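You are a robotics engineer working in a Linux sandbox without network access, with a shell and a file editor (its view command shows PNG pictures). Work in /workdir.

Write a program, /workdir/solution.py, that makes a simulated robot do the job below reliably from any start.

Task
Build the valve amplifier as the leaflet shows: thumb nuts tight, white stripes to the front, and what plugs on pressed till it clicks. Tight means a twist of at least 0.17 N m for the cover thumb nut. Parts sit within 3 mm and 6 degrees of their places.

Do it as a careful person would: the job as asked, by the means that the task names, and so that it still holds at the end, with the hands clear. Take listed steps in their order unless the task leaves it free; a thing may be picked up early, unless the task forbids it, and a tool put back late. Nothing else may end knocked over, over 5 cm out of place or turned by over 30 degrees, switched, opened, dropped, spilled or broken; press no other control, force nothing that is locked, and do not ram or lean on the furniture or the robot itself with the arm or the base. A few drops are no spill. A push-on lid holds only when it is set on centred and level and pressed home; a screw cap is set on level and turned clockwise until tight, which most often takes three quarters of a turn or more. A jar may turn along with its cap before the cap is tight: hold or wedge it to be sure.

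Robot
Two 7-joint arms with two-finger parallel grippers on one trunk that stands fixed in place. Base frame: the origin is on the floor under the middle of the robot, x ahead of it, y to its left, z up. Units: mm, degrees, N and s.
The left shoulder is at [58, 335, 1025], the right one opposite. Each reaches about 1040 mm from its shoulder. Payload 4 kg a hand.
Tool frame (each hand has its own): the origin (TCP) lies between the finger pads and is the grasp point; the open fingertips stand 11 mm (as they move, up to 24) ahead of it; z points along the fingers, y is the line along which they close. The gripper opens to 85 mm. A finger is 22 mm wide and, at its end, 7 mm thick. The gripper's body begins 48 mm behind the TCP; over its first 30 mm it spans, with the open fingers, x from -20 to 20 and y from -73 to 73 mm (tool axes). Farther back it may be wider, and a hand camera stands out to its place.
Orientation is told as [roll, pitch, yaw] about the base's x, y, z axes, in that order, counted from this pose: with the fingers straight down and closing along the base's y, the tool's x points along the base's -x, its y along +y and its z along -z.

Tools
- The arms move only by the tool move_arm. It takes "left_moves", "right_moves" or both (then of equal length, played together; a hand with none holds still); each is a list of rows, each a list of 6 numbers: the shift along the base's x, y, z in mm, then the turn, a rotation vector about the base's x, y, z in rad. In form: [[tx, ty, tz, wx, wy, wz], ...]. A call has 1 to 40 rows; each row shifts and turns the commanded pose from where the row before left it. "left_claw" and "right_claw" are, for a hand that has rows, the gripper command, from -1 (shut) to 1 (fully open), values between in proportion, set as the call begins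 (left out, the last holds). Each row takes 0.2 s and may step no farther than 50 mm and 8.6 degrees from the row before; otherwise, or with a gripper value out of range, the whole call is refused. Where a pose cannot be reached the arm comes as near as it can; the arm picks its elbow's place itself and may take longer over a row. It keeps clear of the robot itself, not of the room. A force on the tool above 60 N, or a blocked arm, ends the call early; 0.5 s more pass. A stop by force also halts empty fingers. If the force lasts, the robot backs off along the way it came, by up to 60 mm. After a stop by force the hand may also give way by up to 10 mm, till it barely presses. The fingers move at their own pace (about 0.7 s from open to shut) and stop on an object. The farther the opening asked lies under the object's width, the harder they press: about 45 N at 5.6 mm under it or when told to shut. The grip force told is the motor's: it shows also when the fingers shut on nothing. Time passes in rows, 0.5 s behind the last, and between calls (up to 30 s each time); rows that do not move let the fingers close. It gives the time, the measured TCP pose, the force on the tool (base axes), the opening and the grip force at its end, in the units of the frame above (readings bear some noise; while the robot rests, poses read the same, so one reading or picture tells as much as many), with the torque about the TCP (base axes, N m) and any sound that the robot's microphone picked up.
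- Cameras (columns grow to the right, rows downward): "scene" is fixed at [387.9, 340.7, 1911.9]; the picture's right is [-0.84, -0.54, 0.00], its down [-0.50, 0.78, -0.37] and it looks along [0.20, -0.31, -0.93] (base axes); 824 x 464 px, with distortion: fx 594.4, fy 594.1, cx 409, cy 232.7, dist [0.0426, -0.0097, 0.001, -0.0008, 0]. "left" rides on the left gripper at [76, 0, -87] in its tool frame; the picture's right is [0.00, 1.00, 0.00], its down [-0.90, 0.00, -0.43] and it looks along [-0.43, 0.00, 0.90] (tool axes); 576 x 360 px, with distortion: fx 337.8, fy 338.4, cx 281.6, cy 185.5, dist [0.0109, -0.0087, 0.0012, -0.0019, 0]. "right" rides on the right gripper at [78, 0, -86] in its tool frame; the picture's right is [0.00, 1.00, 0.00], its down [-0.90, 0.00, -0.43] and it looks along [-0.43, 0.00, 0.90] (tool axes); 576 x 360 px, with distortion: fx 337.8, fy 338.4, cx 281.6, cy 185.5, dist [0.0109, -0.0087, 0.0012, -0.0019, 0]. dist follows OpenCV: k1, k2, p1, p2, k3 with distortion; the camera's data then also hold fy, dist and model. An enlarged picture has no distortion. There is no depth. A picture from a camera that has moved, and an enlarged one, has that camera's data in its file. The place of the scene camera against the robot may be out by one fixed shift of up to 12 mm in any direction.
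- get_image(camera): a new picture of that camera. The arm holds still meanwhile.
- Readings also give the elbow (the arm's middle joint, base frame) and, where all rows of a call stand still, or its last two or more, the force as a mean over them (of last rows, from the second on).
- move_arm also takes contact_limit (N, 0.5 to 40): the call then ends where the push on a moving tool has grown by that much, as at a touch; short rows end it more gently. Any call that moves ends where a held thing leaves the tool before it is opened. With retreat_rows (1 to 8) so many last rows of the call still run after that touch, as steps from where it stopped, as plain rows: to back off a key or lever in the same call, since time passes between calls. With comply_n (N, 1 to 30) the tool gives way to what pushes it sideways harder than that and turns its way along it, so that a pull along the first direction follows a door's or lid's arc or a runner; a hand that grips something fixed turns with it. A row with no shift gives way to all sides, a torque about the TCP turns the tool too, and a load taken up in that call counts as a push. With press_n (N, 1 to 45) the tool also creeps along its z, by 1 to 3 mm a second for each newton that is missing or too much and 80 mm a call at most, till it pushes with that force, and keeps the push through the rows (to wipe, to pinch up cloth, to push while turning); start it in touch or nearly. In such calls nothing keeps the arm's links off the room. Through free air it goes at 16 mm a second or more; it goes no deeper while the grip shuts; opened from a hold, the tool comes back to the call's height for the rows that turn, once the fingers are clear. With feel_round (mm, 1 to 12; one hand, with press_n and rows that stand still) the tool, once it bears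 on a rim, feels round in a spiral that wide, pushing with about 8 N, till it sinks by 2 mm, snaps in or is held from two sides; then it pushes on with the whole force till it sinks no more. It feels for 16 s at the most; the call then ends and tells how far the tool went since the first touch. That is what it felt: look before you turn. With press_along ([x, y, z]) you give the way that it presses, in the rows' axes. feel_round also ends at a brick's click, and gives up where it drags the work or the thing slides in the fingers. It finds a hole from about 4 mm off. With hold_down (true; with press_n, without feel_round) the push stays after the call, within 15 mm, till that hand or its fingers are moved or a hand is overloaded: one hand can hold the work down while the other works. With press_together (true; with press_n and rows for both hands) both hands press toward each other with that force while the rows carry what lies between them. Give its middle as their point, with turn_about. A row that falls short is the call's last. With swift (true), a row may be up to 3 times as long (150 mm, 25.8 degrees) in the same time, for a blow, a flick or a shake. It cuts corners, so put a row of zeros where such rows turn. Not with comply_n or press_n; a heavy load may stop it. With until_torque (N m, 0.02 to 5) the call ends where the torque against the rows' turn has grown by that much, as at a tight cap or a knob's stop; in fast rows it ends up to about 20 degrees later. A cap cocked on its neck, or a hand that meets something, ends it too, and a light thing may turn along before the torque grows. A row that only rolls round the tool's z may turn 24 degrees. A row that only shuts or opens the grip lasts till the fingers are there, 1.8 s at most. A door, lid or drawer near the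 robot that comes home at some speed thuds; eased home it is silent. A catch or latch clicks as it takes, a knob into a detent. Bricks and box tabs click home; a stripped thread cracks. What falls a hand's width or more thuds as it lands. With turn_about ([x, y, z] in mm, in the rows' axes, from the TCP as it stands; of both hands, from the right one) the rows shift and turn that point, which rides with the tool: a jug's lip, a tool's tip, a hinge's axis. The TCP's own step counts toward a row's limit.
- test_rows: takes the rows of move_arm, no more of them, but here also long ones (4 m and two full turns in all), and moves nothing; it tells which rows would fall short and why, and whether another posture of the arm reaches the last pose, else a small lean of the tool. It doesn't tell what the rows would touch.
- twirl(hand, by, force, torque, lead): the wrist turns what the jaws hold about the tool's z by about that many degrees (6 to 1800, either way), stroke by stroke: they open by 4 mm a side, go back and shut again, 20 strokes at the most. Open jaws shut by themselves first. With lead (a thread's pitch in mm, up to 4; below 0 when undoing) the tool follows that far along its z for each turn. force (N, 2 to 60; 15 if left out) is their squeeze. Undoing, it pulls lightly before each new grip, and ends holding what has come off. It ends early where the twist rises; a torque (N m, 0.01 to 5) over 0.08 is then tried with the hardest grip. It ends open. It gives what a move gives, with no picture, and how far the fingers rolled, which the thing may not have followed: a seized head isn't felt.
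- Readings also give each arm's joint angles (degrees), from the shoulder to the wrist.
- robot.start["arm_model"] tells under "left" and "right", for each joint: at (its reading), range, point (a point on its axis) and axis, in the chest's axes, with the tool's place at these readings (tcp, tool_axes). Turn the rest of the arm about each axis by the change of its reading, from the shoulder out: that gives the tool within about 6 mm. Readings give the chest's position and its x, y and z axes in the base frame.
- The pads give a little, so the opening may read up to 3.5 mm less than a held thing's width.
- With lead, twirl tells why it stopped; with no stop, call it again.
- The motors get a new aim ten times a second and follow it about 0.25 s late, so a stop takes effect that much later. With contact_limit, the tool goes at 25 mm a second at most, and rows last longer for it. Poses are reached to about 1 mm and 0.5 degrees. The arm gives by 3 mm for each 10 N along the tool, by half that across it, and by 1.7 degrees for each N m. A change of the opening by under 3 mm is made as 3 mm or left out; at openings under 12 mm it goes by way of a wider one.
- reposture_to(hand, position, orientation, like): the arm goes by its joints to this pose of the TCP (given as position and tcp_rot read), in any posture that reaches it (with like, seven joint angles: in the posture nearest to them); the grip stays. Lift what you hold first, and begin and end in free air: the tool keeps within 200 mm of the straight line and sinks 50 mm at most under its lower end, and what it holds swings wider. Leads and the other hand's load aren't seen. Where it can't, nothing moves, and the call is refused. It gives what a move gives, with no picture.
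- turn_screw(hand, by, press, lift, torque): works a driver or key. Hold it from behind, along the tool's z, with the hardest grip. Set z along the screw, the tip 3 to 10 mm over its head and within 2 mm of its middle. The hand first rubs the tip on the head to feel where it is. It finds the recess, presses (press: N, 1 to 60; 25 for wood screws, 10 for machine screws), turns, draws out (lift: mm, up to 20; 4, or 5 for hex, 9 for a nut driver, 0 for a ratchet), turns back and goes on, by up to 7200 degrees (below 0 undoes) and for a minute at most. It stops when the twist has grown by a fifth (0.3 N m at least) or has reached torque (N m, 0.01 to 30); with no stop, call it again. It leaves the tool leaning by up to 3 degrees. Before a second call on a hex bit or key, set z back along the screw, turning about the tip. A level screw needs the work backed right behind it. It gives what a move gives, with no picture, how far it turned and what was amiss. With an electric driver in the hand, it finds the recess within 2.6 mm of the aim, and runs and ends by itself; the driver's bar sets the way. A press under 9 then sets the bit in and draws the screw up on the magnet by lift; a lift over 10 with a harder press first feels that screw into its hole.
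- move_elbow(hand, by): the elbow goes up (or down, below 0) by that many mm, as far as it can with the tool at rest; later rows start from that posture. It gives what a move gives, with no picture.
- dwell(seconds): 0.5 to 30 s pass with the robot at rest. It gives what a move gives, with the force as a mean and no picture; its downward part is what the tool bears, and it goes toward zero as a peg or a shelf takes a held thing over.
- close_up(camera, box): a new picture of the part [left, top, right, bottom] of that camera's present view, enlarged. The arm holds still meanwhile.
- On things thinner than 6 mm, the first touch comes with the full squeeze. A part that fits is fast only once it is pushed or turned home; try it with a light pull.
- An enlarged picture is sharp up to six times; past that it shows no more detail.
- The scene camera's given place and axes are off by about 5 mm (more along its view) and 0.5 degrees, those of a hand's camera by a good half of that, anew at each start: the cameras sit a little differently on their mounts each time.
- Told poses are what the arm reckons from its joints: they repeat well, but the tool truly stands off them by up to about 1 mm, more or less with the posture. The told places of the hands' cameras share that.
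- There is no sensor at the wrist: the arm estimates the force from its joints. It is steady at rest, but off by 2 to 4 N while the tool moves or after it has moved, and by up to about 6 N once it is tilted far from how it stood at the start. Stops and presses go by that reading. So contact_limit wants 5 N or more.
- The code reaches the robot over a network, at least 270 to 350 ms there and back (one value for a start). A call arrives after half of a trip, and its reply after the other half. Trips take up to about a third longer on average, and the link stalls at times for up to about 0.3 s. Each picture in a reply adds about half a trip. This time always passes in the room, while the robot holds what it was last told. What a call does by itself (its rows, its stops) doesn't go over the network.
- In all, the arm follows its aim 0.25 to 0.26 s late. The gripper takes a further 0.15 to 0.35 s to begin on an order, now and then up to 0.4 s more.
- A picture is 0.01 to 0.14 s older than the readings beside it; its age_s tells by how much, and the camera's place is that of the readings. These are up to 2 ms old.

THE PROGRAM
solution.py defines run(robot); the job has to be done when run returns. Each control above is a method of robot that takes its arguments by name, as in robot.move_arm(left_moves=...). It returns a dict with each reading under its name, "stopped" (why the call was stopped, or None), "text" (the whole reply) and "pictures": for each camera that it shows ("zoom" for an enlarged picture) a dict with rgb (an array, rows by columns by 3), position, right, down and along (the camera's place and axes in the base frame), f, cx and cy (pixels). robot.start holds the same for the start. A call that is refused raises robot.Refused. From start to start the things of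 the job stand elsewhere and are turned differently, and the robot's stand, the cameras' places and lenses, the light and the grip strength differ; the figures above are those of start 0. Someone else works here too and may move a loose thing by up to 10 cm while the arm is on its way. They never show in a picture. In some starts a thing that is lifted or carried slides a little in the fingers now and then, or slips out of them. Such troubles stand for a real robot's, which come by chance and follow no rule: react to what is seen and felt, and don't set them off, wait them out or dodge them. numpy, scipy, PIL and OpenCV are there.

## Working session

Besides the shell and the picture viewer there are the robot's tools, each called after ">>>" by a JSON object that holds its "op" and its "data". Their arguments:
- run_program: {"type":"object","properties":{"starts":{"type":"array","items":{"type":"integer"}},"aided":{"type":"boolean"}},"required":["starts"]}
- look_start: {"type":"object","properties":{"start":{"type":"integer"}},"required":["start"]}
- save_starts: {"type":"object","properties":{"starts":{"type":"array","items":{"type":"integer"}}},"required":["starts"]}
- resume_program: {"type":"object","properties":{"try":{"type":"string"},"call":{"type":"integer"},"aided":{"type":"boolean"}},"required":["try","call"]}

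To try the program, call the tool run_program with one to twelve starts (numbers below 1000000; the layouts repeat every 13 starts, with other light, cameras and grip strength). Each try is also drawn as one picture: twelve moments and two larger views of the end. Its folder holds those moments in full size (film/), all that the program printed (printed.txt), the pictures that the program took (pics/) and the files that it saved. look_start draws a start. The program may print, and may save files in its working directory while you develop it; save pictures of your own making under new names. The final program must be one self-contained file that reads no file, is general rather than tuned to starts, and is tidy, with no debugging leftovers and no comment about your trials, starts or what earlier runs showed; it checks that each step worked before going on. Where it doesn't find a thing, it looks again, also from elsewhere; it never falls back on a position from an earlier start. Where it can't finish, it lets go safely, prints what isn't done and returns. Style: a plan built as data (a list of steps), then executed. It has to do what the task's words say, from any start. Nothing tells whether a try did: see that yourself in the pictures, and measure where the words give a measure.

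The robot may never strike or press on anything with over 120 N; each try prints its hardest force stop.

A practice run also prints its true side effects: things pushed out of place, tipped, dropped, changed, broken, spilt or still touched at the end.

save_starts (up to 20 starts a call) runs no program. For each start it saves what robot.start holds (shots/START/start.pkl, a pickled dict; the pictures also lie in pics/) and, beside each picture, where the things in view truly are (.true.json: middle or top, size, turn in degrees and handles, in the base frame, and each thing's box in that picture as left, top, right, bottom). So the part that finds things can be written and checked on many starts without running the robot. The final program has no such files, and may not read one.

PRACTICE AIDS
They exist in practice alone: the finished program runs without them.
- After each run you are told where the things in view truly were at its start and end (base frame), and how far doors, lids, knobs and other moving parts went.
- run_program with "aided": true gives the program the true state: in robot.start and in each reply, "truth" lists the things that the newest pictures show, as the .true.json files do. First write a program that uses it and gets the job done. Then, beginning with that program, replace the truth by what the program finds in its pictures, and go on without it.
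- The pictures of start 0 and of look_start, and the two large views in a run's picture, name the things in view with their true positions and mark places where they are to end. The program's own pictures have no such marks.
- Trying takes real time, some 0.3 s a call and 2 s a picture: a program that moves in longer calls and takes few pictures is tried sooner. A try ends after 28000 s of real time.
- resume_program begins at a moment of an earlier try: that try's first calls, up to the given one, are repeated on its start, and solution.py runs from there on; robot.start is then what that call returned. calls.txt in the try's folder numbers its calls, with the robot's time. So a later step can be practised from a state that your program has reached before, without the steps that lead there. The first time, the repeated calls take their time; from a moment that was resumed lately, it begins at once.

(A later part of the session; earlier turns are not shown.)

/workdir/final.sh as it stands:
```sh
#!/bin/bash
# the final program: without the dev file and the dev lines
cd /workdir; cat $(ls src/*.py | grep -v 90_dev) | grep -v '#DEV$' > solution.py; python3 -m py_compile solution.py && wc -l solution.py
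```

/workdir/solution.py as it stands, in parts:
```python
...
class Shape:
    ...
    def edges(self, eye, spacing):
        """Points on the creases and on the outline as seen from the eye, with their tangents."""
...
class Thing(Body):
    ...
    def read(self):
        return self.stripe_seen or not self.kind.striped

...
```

```bash
cd /workdir && sed -n 1300,1512p solution.py
```

```text
                    if stage == "placed" and thing.kind.plug:
                        for kind in (kind for kind in sought if kind.plug and kind is not thing.kind):
                            offer(Thing(kind.shape.plain, thing.pose, kind), "rival", 1.0)
            else:
                for new in [thing, *self.unseen_stands(thing)]:
                    merits[new] = -score * trust
                    self.things.append(new)
                    for one in evidence:
                        one.explain(new)
        for thing in sorted(merits, key=merits.get):
            if self.lacking(thing.kind) < 0:
                self.things.remove(thing)


# ---------------------------------------------------------------------------
# Looking closely at things that are known
# ---------------------------------------------------------------------------

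def around(point, radius):
    return point + radius * np.vstack([np.eye(3), -np.eye(3)])


def in_sight(view, points, bodies):
    """Which of these points the view holds, with none of the bodies in front of them."""
    nearest = trace([*bodies, *view.hands], view.eye, unit(points - view.eye))[0]
    return view.shows(view.project(points)) & (nearest > np.linalg.norm(points - view.eye, axis=1) - 1.5)


def sighting(view, body, others):
    """The share of a body's near side that shows, and how much more its colours are its own than the backdrop's."""
    points, normals, materials, areas = body.shape.skin(max(2.5, body.shape.radius / 9))
    points, normals = apply(body.pose, points), normals @ body.pose[:3, :3].T
    rays = unit(points - view.eye)
    weight = areas * np.maximum(-np.sum(rays * normals, 1), 0)
    shown = weight * in_sight(view, points, [body, *others])
    odds, index = likelihoods(view.sample(view.project(points))), np.arange(len(points))
    gains = np.clip(odds[materials, index] - odds[np.maximum(trace(others, view.eye, rays)[1], 0), index], -DOUBT[materials], 5)
    return shown.sum() / weight.sum(), shown @ gains / max(shown.sum(), 1e-6)


def shows_well(view, body, others, share):
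    steep = unit(view.eye - body.middle)[2] > STEEP_ENOUGH
    return steep and view.holds(body) and sighting(view, body, others)[0] > share


def stripe_scores(view, poses, line, half_width, bodies):
    """For each pose: how much lighter the picture is along this line than to both sides of it."""
    shown = in_sight(view, carried(poses, line).astype(float).reshape(-1, 3), bodies).reshape(len(poses), -1)
    lanes = [view.sample(view.project(carried(poses, line + x * X))).min(-1)
             for x in (-half_width - 1.1, -half_width / 2, half_width / 2, half_width + 1.1)]
    contrast = np.minimum(lanes[1], lanes[2]) - np.maximum(lanes[0], lanes[3])
    return np.sum(contrast * shown, 1) / np.maximum(shown.sum(1), 5)


def side_stripe(view, shape, T, others):
    """A plug's pose, turned till its stripe lies where the view shows it, or None; and whether it faces the view."""
    low, high = map(np.array, shape.marks[0][:2])
    line, yaws = np.linspace(low, high, 12)[1:-1] * [0, 1, 1], np.arange(0, 360, 1.5)
    poses = np.array([T @ turn(Z, yaw) for yaw in yaws])
    to_eye = unit(view.eye - carried(poses, line)[:, 0])
    across, facing, _ = np.einsum("ki,kij->jk", to_eye, poses[:, :3, :3] * [1, -1, 1])
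    scores = stripe_scores(view, poses, line, high[0], [Body(shape, T), *others]) * (facing > 0.08)
    best = scores.argmax()
    if scores[best] < 30:
        return None, False
    offsets = wrap(yaws - yaws[best])
    weights = np.maximum(scores - scores[best] / 2, 0) * (np.abs(offsets) < 12)
    T = poses[best] @ turn(Z, weights @ offsets / weights.sum())
    T = fit_edges([view], Body(shape, T), belief(0.3, (0.3, 0.3, 2), T[:3, :3]), others, (0.8, 0.5), 1.0).pose
    return T, facing[best] > max(0.13, 0.7 * abs(across[best]))


def top_stripe(view, T, others):
    """A knob's pose, turned as the stripe on its top runs, wherever that lies; None if the view shows none."""
    low, high = map(np.array, KNOB.marks[1][:2])
    line, bodies = np.linspace(low, high, 12)[1:-1] * [0, 1, 1], [Body(KNOB, T), *others]
    if unit(view.eye - T[:3, 3]) @ T[:3, 2] < 0.4:
        return None
    poses = np.array([T @ turn(Z, yaw) @ shift(x * X) for yaw in range(0, 360, 4) for x in np.arange(-2.4, 2.5, 0.8)])
    scores = stripe_scores(view, poses, line, high[0], bodies)
    lane, across = poses[scores.argmax()], np.linspace(-2.6, 2.6, 41)
    for _ in range(2):
        points = apply(lane, line[:, None] + across[:, None] * X)
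        light = view.sample(view.project(points)).min(-1)
        light -= np.linspace(light[:, :3].mean(1), light[:, -3:].mean(1), len(across)).T
        rows = in_sight(view, points[:, 10:31:10].reshape(-1, 3), bodies).reshape(len(line), -1).all(1)
        rows &= light.max(1) > max(25, 0.6 * np.median(light.max(1)))
        if rows.sum() < 6 or scores.max() < 25:
            return None
        weights = np.clip(light[rows] / light[rows].max(1, keepdims=True) - 0.35, 0, 0.3)
        slope, offset = np.polyfit(line[rows, 1], weights @ across / weights.sum(1), 1)
        lane = lane @ shift(offset * X) @ turn(Z, -np.degrees(np.arctan(slope)))
    return pose(lane[:3, :3], T[:3, 3])


def find_stripe(view, shape, T, others):
    """The pose, turned about its axis to its stripe; None if the view does not show that squarely."""
    if shape is KNOB:
        return top_stripe(view, T, others)
    T, squarely = side_stripe(view, shape, T, others)
    return T if squarely else None


def read_stripe(view, thing, others):
    """Turns a thing to its stripe if the view shows that. A knob shows by it which of its ends is the top."""
    for T in [thing.pose] + [thing.overturned] * (not thing.kind.plug):
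        T = find_stripe(view, thing.kind.shape, T, others)
        if T is not None:
            thing.pose, thing.stripe_seen = T, True
            return True
    return False


def review(scene, views, target=None):
    """Refits the loose things that these views show well, and seeks those that are lacking. Gives those seen."""
    confirmed, doubted = [], {}
    for thing in [thing for thing in scene.things if not thing.mounted]:
        others, sought = scene.bodies(thing), thing is target
        showing = [view for view in views if shows_well(view, thing, others, 0.35 if sought else 0.7)]
        if showing:
            fit = scene.fit(thing, showing, 7.5 if sought else 3, thorough=sought)
            in_place, likeness = (max(sighting(view, Body(thing.shape, T), others)[1] for view in showing) for T in (thing.pose, fit.pose))
            close = distance(fit.pose, thing.pose) < 3
            alike = likeness > (-0.5 if sought and close else 0.5)
            needed = 0.45 if sought and close and likeness > 1 else 0.62 if alike else 0.8 if close else np.inf
            if fit.support > needed and fit.count > 8 + 10 * (not close):
                thing.pose = fit.pose
                confirmed.append(thing)
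            elif thing.kind.seats and (sought or in_place < -0.5 and fit.support < 0.55):
                doubted[thing] = in_place
    scene.things = [thing for thing in scene.things if thing not in doubted]
    found = []
    if any(scene.lacking(kind) for kind in KINDS.values() if kind.seats):
        known = len(scene.things)
        scene.search([Evidence(view) for view in views], thorough=True)
        found = scene.things[known:]
    for thing, likeness in doubted.items():
        again = next((new for new in found if new.kind is thing.kind and new in scene.things and thing.lies_like(new)), None)
        if again:
            thing.pose = shift(again.middle - thing.middle) @ thing.pose
            scene.things[scene.things.index(again)] = thing
            confirmed.append(thing)
        elif likeness > 1 and thing is not target and scene.lacking(thing.kind) > 0 and not scene.clashes(thing):
            scene.things.append(thing)
    return confirmed + found


def squared(kind, grasp):
    """The grasp once the fingers have closed, which centres the thing and lays its sides flat on the pads."""
    T = inverse(grasp)
    jaws = T[1, :3]
    nearest = np.eye(3)[np.abs(jaws).argmax()] * np.sign(jaws[np.abs(jaws).argmax()])
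    flat = nearest if kind.shape is COVER or nearest[2] else jaws * [1, 1, 0]
    pivot = apply(T, kind.shape.middle)
    T = twist(np.r_[0, -pivot[1], 0, swing(T[:3, :3] @ unit(flat), Y)], pivot) @ T
    return inverse(T)


def fit_held(views, thing, others):
    """The fit of a thing between the fingers. It may have slid down the pads, or turned between them.

    The first view is the holding hand's own, which can follow it only a little way. A second one is from the side."""
    tool = views[0].hands[0].pose
    jaws, pads = tool[:3, 1], apply(tool, 12 * Z)
    up = unit(Z - jaws * jaws[2])
    axes = np.c_[np.cross(jaws, up), jaws, up]

    def settle(T, seen_in, shifts, pitch):
        skew = 2.5 if thing.kind.shape is FUSE else 0.7  # its short head does little to line it up with the pads
        return fit_edges(seen_in, Body(thing.shape, T), belief(shifts, (skew, pitch, 1.5), axes), others, (1.5, 1, 0.6), 1.5)

    def motions(slides, angles):
        return [shift(-slide * up) @ turn(jaws, angle, pads) for slide in slides for angle in angles]

    def colours(fit):
        return sum(np.prod(sighting(view, Body(thing.shape, fit.pose), others)) for view in views)

    still = settle(thing.pose, views[:1], 0.7, 1.2)
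    if len(views) > 1:
        near = settle(slide_to_edges(views[1:], thing, motions(range(-2, 3), [0]), others), views, (0.7, 0.7, 2), 1.2)
        starts = [M @ thing.pose for M in motions(np.arange(0, min(thing.shape.high[2] / 2, 36), 12), (0, -18, 18))]
        fine = [across @ M for M in motions(np.arange(-6, 6.1, 1.5), range(-9, 10, 3)) for across in lattice((2, 0, 0), 2, axes)]
        poses = [slide_to_edges(views, Body(thing.shape, T), fine, others) for T in starts]
    else:
        near, poses = still, [slide_to_edges(views, thing, motions(range(13), range(-15, 16, 3)), others)]
    slid = max((settle(T, views, (1, 0.7, 1.5), 2) for T in poses), key=lambda fit: fit.count * fit.support)
    better = slid.count > 1.1 * near.count + 3 and slid.support > near.support + 0.06 and colours(slid) > colours(near) + 0.03
    return slid if better else near if distance(near.pose, thing.pose) > 2.8 and near.support > 0.55 else still


def follow_chassis(view, scene, extra=()):
    """Refits the chassis close to where it is thought to be. Tells whether the view leaves no doubt that it is there."""
    built, others = scene.built()
    built.pose = raised(built.pose, scene.ground.max() + PLATE_HEIGHT - built.pose[2, 3])
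    fit = fit_edges([view], built, belief((3, 3, 0.8), (0.01, 0.01, 0.7)), [*others, *extra], (4, 2, 1, 0.6), 3.0)
    if fit.support > 0.45 and fit.count > 30:
        scene.move_chassis(fit.pose)
    return fit.support > 0.35


# ---------------------------------------------------------------------------
# One hand: its readings, its moves and its camera
# ---------------------------------------------------------------------------

LOADED_CHANGE_COST = 25.0  # of a change of posture with something in the hand


class Trouble(Exception):
    """A step did not go as it should; it may be tried again."""


class Link:
    """The robot, with its newest readings, and whether something was heard to click home and not come off since."""
```

```bash
cd /workdir && grep -v '#DEV$' src/57_plan.py
```

```text
# ---------------------------------------------------------------------------
# Planning: with which hand and grasp, and by way of which resting places
# ---------------------------------------------------------------------------

AZIMUTHS = np.array([turn(Z, yaw) for yaw in range(0, 360, 15)])
TILTS = (0, 10, 20, 30, 38, 45, 52, 60, 75, 90, 105, 120, 135, 150, 165, 180)
MARGINS = {1.5: 12.0, 3: 5.0, 5: 1.5, 9: 0.0}  # free room around the hand, and what it costs to have no more
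MOVE_COST = 10.0
HALF_OPEN = 40


@dataclass(eq=False)
class Holds:
    """Ways to hold a thing: the tool's pose in its frame, its width between the fingers, and a cost."""
    poses: np.ndarray
    widths: np.ndarray
    costs: np.ndarray


def fingers_at(height, depth, tilt, width):
    """The tool's pose with the middle of its fingertips at this height, and this far past a thing's axis."""
    return tool_pose((depth * np.sign(tilt), 0, height), 0, tilt) @ shift(0, 0, -fingertip(width))


@functools.lru_cache(maxsize=None)
def holds_of(kind, scant=False):
    """The holds across a part's axis that have a good line of contact and keep the rest of the hand off it.

    Scant holds, which may also be askew, by the pins or by the two ends, only do to lift a part out of a tight spot."""
    shape, found = kind.shape.plain, []
    axis = np.outer(np.arange(shape.low[2], shape.high[2], 0.5) + 0.25, Z)
    radii = 5000 - shape.trace(5000 * Y, unit(axis - 5000 * Y))[0]
    length, lowest = shape.high[2], 2.5 + (0 if kind.plug else shape.low[2])
    heights = np.arange(shape.low[2] - 6, length + 8, 3.0) if scant else np.arange(lowest, length, 6.0 if length > 30 else 2.0)
    for tilt in sorted({sign * tilt for tilt in (range(45, 136, 15) if scant else TILTS) for sign in (1, -1)} - {-180}):
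        sine, cosine = np.abs([np.sin(np.radians(tilt)), np.cos(np.radians(tilt))])
        deepest = min(12 * sine, kind.radius - 1.7 - 11 * cosine)  # a lying thing has the ground behind it
        depths = deepest - 2.2 * np.arange(5 if scant else 3) if sine > 0.45 else [6 * sine]
        for depth, height in itertools.product(depths, heights):
            spots = apply(inverse(fingers_at(height, depth, tilt, 0) @ shift(0, 0, fingertip(0))), axis)
            inset = np.minimum(11 - np.abs(spots[:, 0]), 19 - np.abs(spots[:, 2] + 19))
            covered = radii * (inset > 0.5)
            width, touching = round(2 * covered.max()), covered > covered.max() - 0.7
            contact, T = 0.5 * touching.sum(), fingers_at(height, depth, tilt, width)
            bare_pins = kind.plug and width < 1.6 * kind.radius
            firm = contact >= 5 if scant else contact >= min(0.28 * length, 12) and not bare_pins
            if width > 5 and firm and inset[touching].max() > 2.2:
                if shape.gap(apply(T, gripper_points(width + 3))).min() > -0.2:
                    shallow = max(5 - inset[touching].max(), 0) + 1.5 * max(8.5 - contact, 0)
                    found.append((T, width, 5 * (1 - min(contact / min(length, 22), 1)) + shallow + 4 * (width < 10)))
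    found += [(T @ turn(Z, skew), width + 4, cost + 5) for T, width, cost in found for skew in (-28, 28) if scant]
    if scant and (width := round(length - shape.low[2])) < 76:
        found += [(pose(np.c_[Y, Z, X], shape.middle) @ shift(0, 0, depth - fingertip(width)), width, 9 - depth / 2)
                  for depth in (4, 7, 10)]
    return Holds(*map(np.array, zip(*found)))


def opening_for(width, margin):
    return int(min(width + 2 * min(margin + 1, 8), 85))


@functools.lru_cache(maxsize=None)
def closing_points(width, opening):
    """Points on the hand as it closes from an opening to a width."""
    closed = gripper_points(width)
    return np.vstack([gripper_points(opening), closed[closed[:, 2] > fingertip(width) - 4]])


def margins(tools, widths, terrain):
    """The free room around the hand at each of these poses; 0 where there is too little."""
    free = np.zeros(len(tools))
    for width in np.unique(widths):
        left = np.flatnonzero(widths == width)
        for margin in MARGINS:
            points = closing_points(int(width), opening_for(width, margin))
            for some in (points[::9], points):
                left = left[~terrain.depth(carried(tools[left], some), margin).any(1)]
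            free[left] = margin
    return free


@dataclass(eq=False)
class Place:
    """Where a thing is or may go: its pose, and what takes it there (the chassis, a ring, or just the ground)."""
    pose: np.ndarray
    holder: Body = None
    entry: float = 0.0
    gate: float = 5.0
    home: float = 0.0
    clicks: bool = False

    def __post_init__(self):
        self.holder_was = self.holder and self.holder.pose

    def now(self, T):
        """A pose that was planned here, taken along to where the holder has since been seen."""
        return self.holder.pose @ inverse(self.holder_was) @ T if self.holder else T

    def twist(self, T):
        """By how many degrees a pose is turned against this place."""
        return heading((inverse(self.now(self.pose)) @ T)[:3, 0])


class Access:
    """What it costs to hold a thing at a place, by hand, hold and azimuth."""

    def __init__(self, hands, kind, holds, place, terrain, steepest=61):
        self.place, self.frame = place, place.pose
        if 45 < lean(place.pose) < 135 and kind.shape is not COVER:  # a round thing on its side: begin with level jaws
            self.frame = place.pose @ turn(Z, heading(place.pose[2, :2]))
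        self.tools = shift(place.home * Z) @ self.frame @ AZIMUTHS @ holds.poses[:, None]
        tilt = np.degrees(np.arccos(np.clip(-self.tools[..., 2, 2], -1, 1)))
        slope = np.degrees(np.arcsin(np.minimum(np.abs(self.tools[..., 2, 1]), 1)))
        across = np.abs(self.tools[..., :3, 1] @ place.pose[:3, :2]).max(-1)
        hold, azimuth = np.nonzero((tilt < steepest) & (slope < 25) & ((across > 0.999) | (kind.shape is not COVER)))
        self.margins = np.zeros(tilt.shape)
        self.margins[hold, azimuth] = margins(self.tools[hold, azimuth], holds.widths[hold], terrain)
        free = self.margins > 0
        camera = np.degrees(np.arccos(np.clip(self.tools[..., 2, :3] @ unit(hands[0].mount[:3, 3]), -1, 1)))
        cost = np.interp(self.margins, list(MARGINS), list(MARGINS.values())) + holds.costs[:, None] / 2
        cost += (tilt / 25) ** 2 + (slope / 12) ** 2 + (np.maximum(camera - 62, 0) / 12) ** 2
        sight = np.linspace(hands[0].mount[:3, 3], 8 * Z, 40)
        cost[free] += 4 * terrain.depth(carried(shift((place.entry + 4) * Z) @ self.tools[free], sight), 1.5).any(1)
        if place.clicks:  # the hand follows what it presses home, and may slide on past it
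            pressed = shift(-(place.home + 3.5) * Z) @ self.tools[free]
            cost[free] += 15 * (margins(pressed, holds.widths[free.nonzero()[0]], terrain) == 0)
        self.costs = np.full((len(hands), *tilt.shape), np.inf)
        for costs, hand in zip(self.costs, hands) if free.any() else ():
            ease = hand.arm.postures(shift(50 * Z) @ self.tools[free])[1].max((0, 2))
            costs[free] = np.where(ease > 8, cost[free] + np.maximum(28 - ease, 0) / 4 + hand.dread(self.tools[free]), np.inf)
        self.least = self.costs.min(2)

    def step_cost(self, other):
        return (self.least + other.least).min() + MOVE_COST

    def turned_costs(self, other):
        """What a step to the other place, which it must reach unturned, costs for each turn that the thing has here."""
        return np.array([(self.costs + np.roll(other.costs, k, 2)).min() for k in range(len(AZIMUTHS))]) + MOVE_COST


@dataclass(eq=False)
class Move:
    """One pick and place."""
    cost: float
    thing: Thing
    hand: Hand
    grasp: np.ndarray  # the tool's pose in the thing's frame
    width: int
    margin: float  # free room at the pick
    place: Place
    goal: np.ndarray  # the thing's pose there


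NO_MOVE = Move(np.inf, *[None] * 7)


class Planner:
    def __init__(self, scene, hands):
        self.scene, self.hands = scene, hands
        self.nudges = []  # from where and which way things have been drawn

    def roomy_spots(self, thing, terrain):
        """The points of the mat, or of the table beside it, that have the most room and are handy for a thing."""
        scene, spots = self.scene, []
        room = np.minimum(CELL * ndimage.distance_transform_edt((terrain.things == 0) & scene.vacant), 75)
        way = np.linalg.norm((MAP_PLACES - [580, thing.middle[1]]) * [0.12, 0.04], axis=2)
        merit = (room > thing.shape.radius + 6) * (np.abs(scene.off_mat) > thing.shape.radius)
        merit = merit * (100 + room - way - 15 * (scene.off_mat > 0))
        while merit.max() > 0 and len(spots) < 6:
            spots.append(np.r_[MAP_PLACES.reshape(-1, 2)[merit.argmax()], scene.ground.flat[merit.argmax()]])
            merit[np.linalg.norm(MAP_PLACES - spots[-1][:2], axis=2) < 110] = 0
        return spots

    def resting_places(self, thing, terrain):
        """The places where a thing can stand (a plug only in an empty ring), and those where it can lie."""
        scene, kind = self.scene, thing.kind
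        holders = [other for other in scene.things if other.shape is kind.stand]
        others = [other for other in scene.things if other is not thing and other.kind.seats and other.upright]
        upright = [Place(holder.pose @ kind.standing(), holder, -kind.shape.low[2]) for holder in holders
                   if all(distance(holder.pose, other.pose) > 30 for other in others)]
        spots = self.roomy_spots(thing, terrain)
        upright += [Place(shift(spot)) for spot in spots if not kind.stand]
        return upright, [Place(shift(spot) @ kind.lying(yaw)) for spot in spots[:4] for yaw in range(0, 360, 90)]

    def best_move(self, thing, holds, source, target, afterwards):
        """The cheapest move between two accesses, with the arm's whole way tried out. It may cost no end.

        afterwards is the further cost, one for all or one for each turn with which the thing may arrive."""
        steps, head_start = np.arange(len(AZIMUTHS)), round(heading((inverse(source.frame) @ thing.pose)[:3, 0]) / 15)
        afterwards = np.broadcast_to(afterwards, steps.shape)[(steps - steps[:, None] + head_start) % len(steps)]
        costs = source.costs[..., None] + target.costs[:, :, None] + afterwards
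        for hand, cost in zip(self.hands, costs):
            to_pick = np.einsum("haij,ij->ha", source.tools[..., :3, :3], hand.aim[:3, :3])[..., None]
            to_place = np.einsum("haij,hbij->hab", source.tools[..., :3, :3], target.tools[..., :3, :3])
            cost += sum(np.arccos(np.clip((trace_ - 1) / 2, -1, 1)) for trace_ in (to_pick, to_place)) / 2 + hand.parked
        best = NO_MOVE
        for _ in range(10):
            number, hold, pick, put = np.unravel_index(costs.argmin(), costs.shape)
            cost, hand = costs[number, hold, pick, put], self.hands[number]
            if cost >= best.cost:
                break
            near = [np.arange(i - 1, i + 2) % len(AZIMUTHS) for i in (pick, put)]
            costs[number][np.ix_(np.arange(len(holds.poses)), *near)] += 4
            costs[number, hold, pick, put] = np.inf
            tools = source.tools[hold, pick], target.tools[hold, put]
            cost += hand.strain(*tools)
            if cost < best.cost:
                grasp = inverse(thing.pose) @ tools[0]
                goal = shift(-target.place.home * Z) @ tools[1] @ inverse(grasp)
                best = Move(cost, thing, hand, grasp, int(holds.widths[hold]), source.margins[hold, pick], target.place, goal)
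        return best

    def clearing_move(self, thing):
        """A move that takes a neighbour out of the way of a thing that can hardly be gripped."""
        def difficulty(absent, moved=()):
            terrain = self.scene.terrain(thing, *absent, extra=moved)
            return Access(self.hands, thing.kind, holds_of(thing.kind), Place(thing.pose), terrain).least.min()

        near = sorted((other for other in self.scene.things if other.kind.seats and not other.mounted and other is not thing),
                      key=lambda other: np.linalg.norm(other.middle - thing.middle))[:5]
        enough = min(difficulty(near) + 6, difficulty([]) - 3)
        for other in reversed(list(near)):
            if difficulty([one for one in near if one is not other]) < enough:
                near.remove(other)
        if difficulty(near) >= enough:
            return NO_MOVE
        moves = (self.next_move(other, None, lambda T: difficulty(near, [Body(other.shape, T)]) < enough + 2) for other in near)
        return min(moves, key=lambda move: move.cost, default=NO_MOVE)

    def rescue(self, thing):
        """A move that takes a lying thing out of a tight spot by a scant hold, and lays it down in the open."""
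        if not thing.lying or thing.kind.shape is COVER:
            return NO_MOVE
        holds = holds_of(thing.kind, scant=True)
        best = Access(self.hands, thing.kind, holds, Place(thing.pose), self.scene.terrain(thing)).least.min(0).argsort()[:12]
        return self.next_move(thing, None, lambda T: lean(T) > 45, Holds(holds.poses[best], holds.widths[best], holds.costs[best]))

    def next_move(self, thing, seat, allowed=lambda T: True, holds=None):
        """The first move of the cheapest way by which a thing gets to a seat, or (with no seat) just aside."""
        kind, holds, terrain = thing.kind, holds or holds_of(thing.kind), self.scene.terrain(thing)

        def access(place, steepest=61):
            return Access(self.hands, kind, holds, place, terrain, steepest)

        def onward(start, ways):
            return min((start.step_cost(rest) + cost for rest, cost in ways.items()), default=np.inf)

        source, best = access(Place(thing.pose)), NO_MOVE
        if source.least.min() == np.inf:
            return best
        ends = {access(seat, 41 if kind.striped else 61): 0} if seat else {}
        if seat and (thing.upright or not kind.striped):
            wrong = thing.read * (15 * np.arange(len(AZIMUTHS)) % kind.period)
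            best = self.best_move(thing, holds, source, *ends, np.where(wrong, np.inf, 0))
        if best.cost < 22 + 15 * thing.detours:
            return best
        upright, lying = ([place for place in places if allowed(place.pose)] for places in self.resting_places(thing, terrain))
        ways = {rest: onward(rest, ends) if seat else 0 for rest in map(access, upright)}
        if min(onward(source, ways) - 20, best.cost) > 28 + 15 * thing.detours:
            after = ways if kind.striped else ways | ends
            ways = ways | {rest: onward(rest, after) if seat else 25 for rest in map(access, lying)}
        aimed = seat and kind.striped and thing.read
        if thing.upright and not aimed:
            ways = {rest: cost for rest, cost in ways.items() if distance(rest.place.pose, thing.pose) > 30}
        for rest in sorted(ways, key=lambda rest: source.step_cost(rest) + ways[rest])[:3]:
            if source.step_cost(rest) + ways[rest] < best.cost + MOVE_COST:
                afterwards = rest.turned_costs(*ends) if aimed and lean(rest.frame) < 45 else ways[rest]
                best = min(best, self.best_move(thing, holds, source, rest, afterwards), key=lambda move: move.cost)
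        return best

    def free_way(self, thing, terrain):
        """The level shift that takes a thing, past its neighbours, to where it is best gripped."""
        scene, options = self.scene, [(np.inf, None)]
        core = thing.middle + 0.85 * (apply(thing.pose, thing.kind.shape.hull(4)) - thing.middle)
        touching, floor = np.sum(terrain.depth(core, 0) > 3), scene.floor(thing.middle)
        for yaw in range(0, 360, 45):
            along, cost = direction(heading(thing.pose[:3, 2]) + yaw, 90), np.inf
            stuck = sum(np.linalg.norm(spot - thing.middle) < 12 and tried @ along > 0.8 for spot, tried in self.nudges)
            for reach in [*range(8, 64, 8), *range(64, 200, 12)]:
                way, ahead = reach * along, thing.middle + (reach + 8) * along
                supported = scene.floor(ahead) > floor - 15 and scene.vacant[cells(ahead)]
                if not supported or np.sum(terrain.depth(core + way, 0) > 3) > touching + 3:
                    break
                access = Access(self.hands, thing.kind, holds_of(thing.kind), Place(shift(way) @ thing.pose), terrain)
                short, cost = cost, access.least.min()
                options.append((min(cost, 120 - reach / 3) + min(short, 40) + reach / 6 + 40 * stuck + 15 * (yaw % 90 > 0), way))
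        return min(options, key=lambda option: option[0])[1]

    def nudge(self, thing):
        """How shut fingers on top of a thing can draw it free: the hand, its pose there, and its stroke; or None."""
        terrain = self.scene.terrain(thing)
        if (way := self.free_way(thing, terrain)) is None:
            return None
        self.nudges.append((thing.middle, unit(way)))
        rolls = thing.lying and abs(unit(way) @ thing.pose[:3, 2]) < 0.8
        way = 22 * unit(way) if rolls else 1.3 * way  # it lags behind the fingers, and soon rolls from under them
        skin, options = apply(thing.pose, thing.kind.shape.hull(4)), []
        top = np.r_[thing.middle[:2], skin[np.linalg.norm((skin - thing.middle)[:, :2], axis=1) < 9, 2].max()]
        for tilt, aside in itertools.product(range(-45, 46, 15), (0, -3, 3, -6, 6)):
            T = tool_pose((0, 0, 0), heading(way), tilt)
            tools = shift(top) @ AZIMUTHS @ T @ shift(10 * np.sign(T[2, 0].round(2)), aside, -fingertip(0))
            for share in np.linspace(0, 1, 9):
                tools = tools[~terrain.depth(carried(tools, gripper_points(0)) + share * way, 2).any(1)]
            for hand in self.hands if len(tools) else ():
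                ease = np.min([hand.arm.postures(shift(end) @ tools)[1].max((0, 2)) for end in (50 * Z, way)], 0)
                tight = terrain.depth(carried(tools, gripper_points(0)), 5).any(1)
                costs = abs(tilt) / 5 + abs(aside) / 2 + 3 * tight + hand.parked
                options += [(cost + angle_between(hand.aim, tool) / 60, hand, tool)
                            for cost, tool in zip(costs[ease > 10], tools[ease > 10])]
        return (*min(options, key=lambda option: option[0])[1:], way) if options else None

    def way_down(self, hand, thing, grasp, width):
        """The resting place on which the hand can best set down what it holds, and the thing's pose there."""
        terrain = self.scene.terrain(thing)
        holds = Holds(grasp[None], np.array([width]), np.zeros(1))
        options = [(access.costs[0, 0, k] + 10 * (lean(place.pose) > 45) + angle_between(hand.aim, tool) / 30, place, tool)
                   for places in self.resting_places(thing, terrain) for place in places
                   for access in [Access([hand], thing.kind, holds, place, terrain)] for k, tool in enumerate(access.tools[0])]
        cost, place, tool = min(options, key=lambda option: option[0], default=(np.inf, None, None))
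        return (place, tool @ inverse(grasp)) if cost < np.inf else None

    def strokes(self, nut, seat):
        """How to turn a nut in long strokes: the hand, its pose on the nut at no yaw, the first yaw, and the sweep."""
        terrain, options = self.scene.terrain(nut), []
        for hand, tilt in itertools.product(self.hands, (0, -8, -15, -22, -30, -38)):
            sine = np.sin(np.radians(-tilt))
            hold = fingers_at(2 + 11 * sine, 13 * sine, tilt, 24)
            middle = heading(hand.arm.shoulder - seat[:3, 3])
            tools = np.array([shift(seat[:3, 3]) @ turn(Z, middle + yaw) @ hold for yaw in range(-150, 151, 10)])
            free = ~terrain.depth(carried(tools, closing_points(24, HALF_OPEN)), 3).any(1)
            postures, ease = hand.arm.postures([raised(tools[15], 40)])
            ease = ease.ravel() - np.abs(postures.reshape(-1, 7)[:, 6]) / 10
            ends = []
            for way in (range(15, -1, -1), range(15, 31)):
                joints, reached = postures.reshape(-1, 7)[ease.argmax()], 15
                for index in way:
                    joints, least = hand.arm.follow(joints, [tools[index]])
                    if least < 16 or not free[index]:
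                        break
                    reached = index
                ends.append(10 * (reached - 15))
            options.append((ends[1] - ends[0] + tilt, hand, hold, middle + ends[1], ends[1] - ends[0]))
        best = max(options, key=lambda option: option[0])
        if best[4] < 30:
            raise Trouble("a thumb nut is out of reach")
        return best[1:]
```

```bash
cd /workdir && python3 - <<'EOF'
p='src/10_geom.py'; s=open(p).read()
assert s.startswith('import contextlib')
s='''"""Builds the valve amplifier from the parts on the table, in the order of its leaflet.

The hand cameras find the chassis and the parts by their colours, and fit models of them to their edges. A planner
picks the hand and the grasp for each part, by way of a resting place if the part must be stood up or turned first.
Each part is lined up by sight, let in by feel, made fast, and looked at again. make_plan, at the end, lists the steps.
"""

'''+s
open(p,'w').write(s)
EOF
./final.sh && cp -r src src_040 && cp solution.py solution_040.py && tail -32 solution.py && python3 - <<'EOF'
import ast,re
src=open('/workdir/solution.py').read(); t=ast.parse(src)
names=[n.name for n in ast.walk(t) if isinstance(n,(ast.FunctionDef,ast.ClassDef))]
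for n in ast.walk(t):
    if isinstance(n,ast.Assign) and n.col_offset==0:
        for x in ast.walk(n.targets[0]):
            if isinstance(x,ast.Name): names.append(x.id)
print([n for n in set(names) if len(re.findall(r'\b'+n+r'\b',src))<2])
# locals that are assigned and never read
for f in ast.walk(t):
    if isinstance(f,ast.FunctionDef):
        st={x.id for x in ast.walk(f) if isinstance(x,ast.Name) and isinstance(x.ctx,ast.Store)}
        ld={x.id for x in ast.walk(f) if isinstance(x,ast.Name) and isinstance(x.ctx,ast.Load)}
        args={a.arg for a in f.args.args}-{'self'}
        if (st|args)-ld-{'_'}: print(f.name,(st|args)-ld-{'_'})
import builtins,symtable
glob={n for n in symtable.symtable(src,'s','exec').get_identifiers()}
def walk(tb):
    for s in tb.get_symbols():
        if s.is_global() and s.get_name() not in glob and not hasattr(builtins,s.get_name()): print('undefined',tb.get_name(),s.get_name())
    for c in tb.get_children(): walk(c)
walk(symtable.symtable(src,'s','exec'))
print(max(len(l) for l in src.splitlines()))
EOF
```

```text
2744 solution.py
            self.park(hand)
        return True


@dataclass
class Step:
    name: str
    action: object  # a method of the job that tells whether the step is done
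    arguments: tuple = ()
    tries: int = 20


def make_plan():
    """The steps of the leaflet, in its order."""
    plan = [Step("find the chassis and the parts", Job.survey, tries=3)]
    for kind in KINDS.values():
        for number, seat in enumerate(kind.seats, 1):
            plan.append(Step(f"put on {kind.name} {number}", Job.mount, (kind, seat)))
            if kind.shape is NUT:
                plan.append(Step(f"tighten {kind.name} {number}", Job.tighten, (kind, seat), tries=6))
    return plan


def run(robot):
    job, plan = Job(robot), make_plan()
    for number, step in enumerate(plan):
        if not job.carry_out(step):
            print("not done:", ", ".join(left.name for left in plan[number:]))
            break
        print("done:", step.name)
    if not job.carry_out(Step("take the hands clear", Job.withdraw, tries=8)):
        print("not done: take the hands clear")
['__post_init__']
139
```

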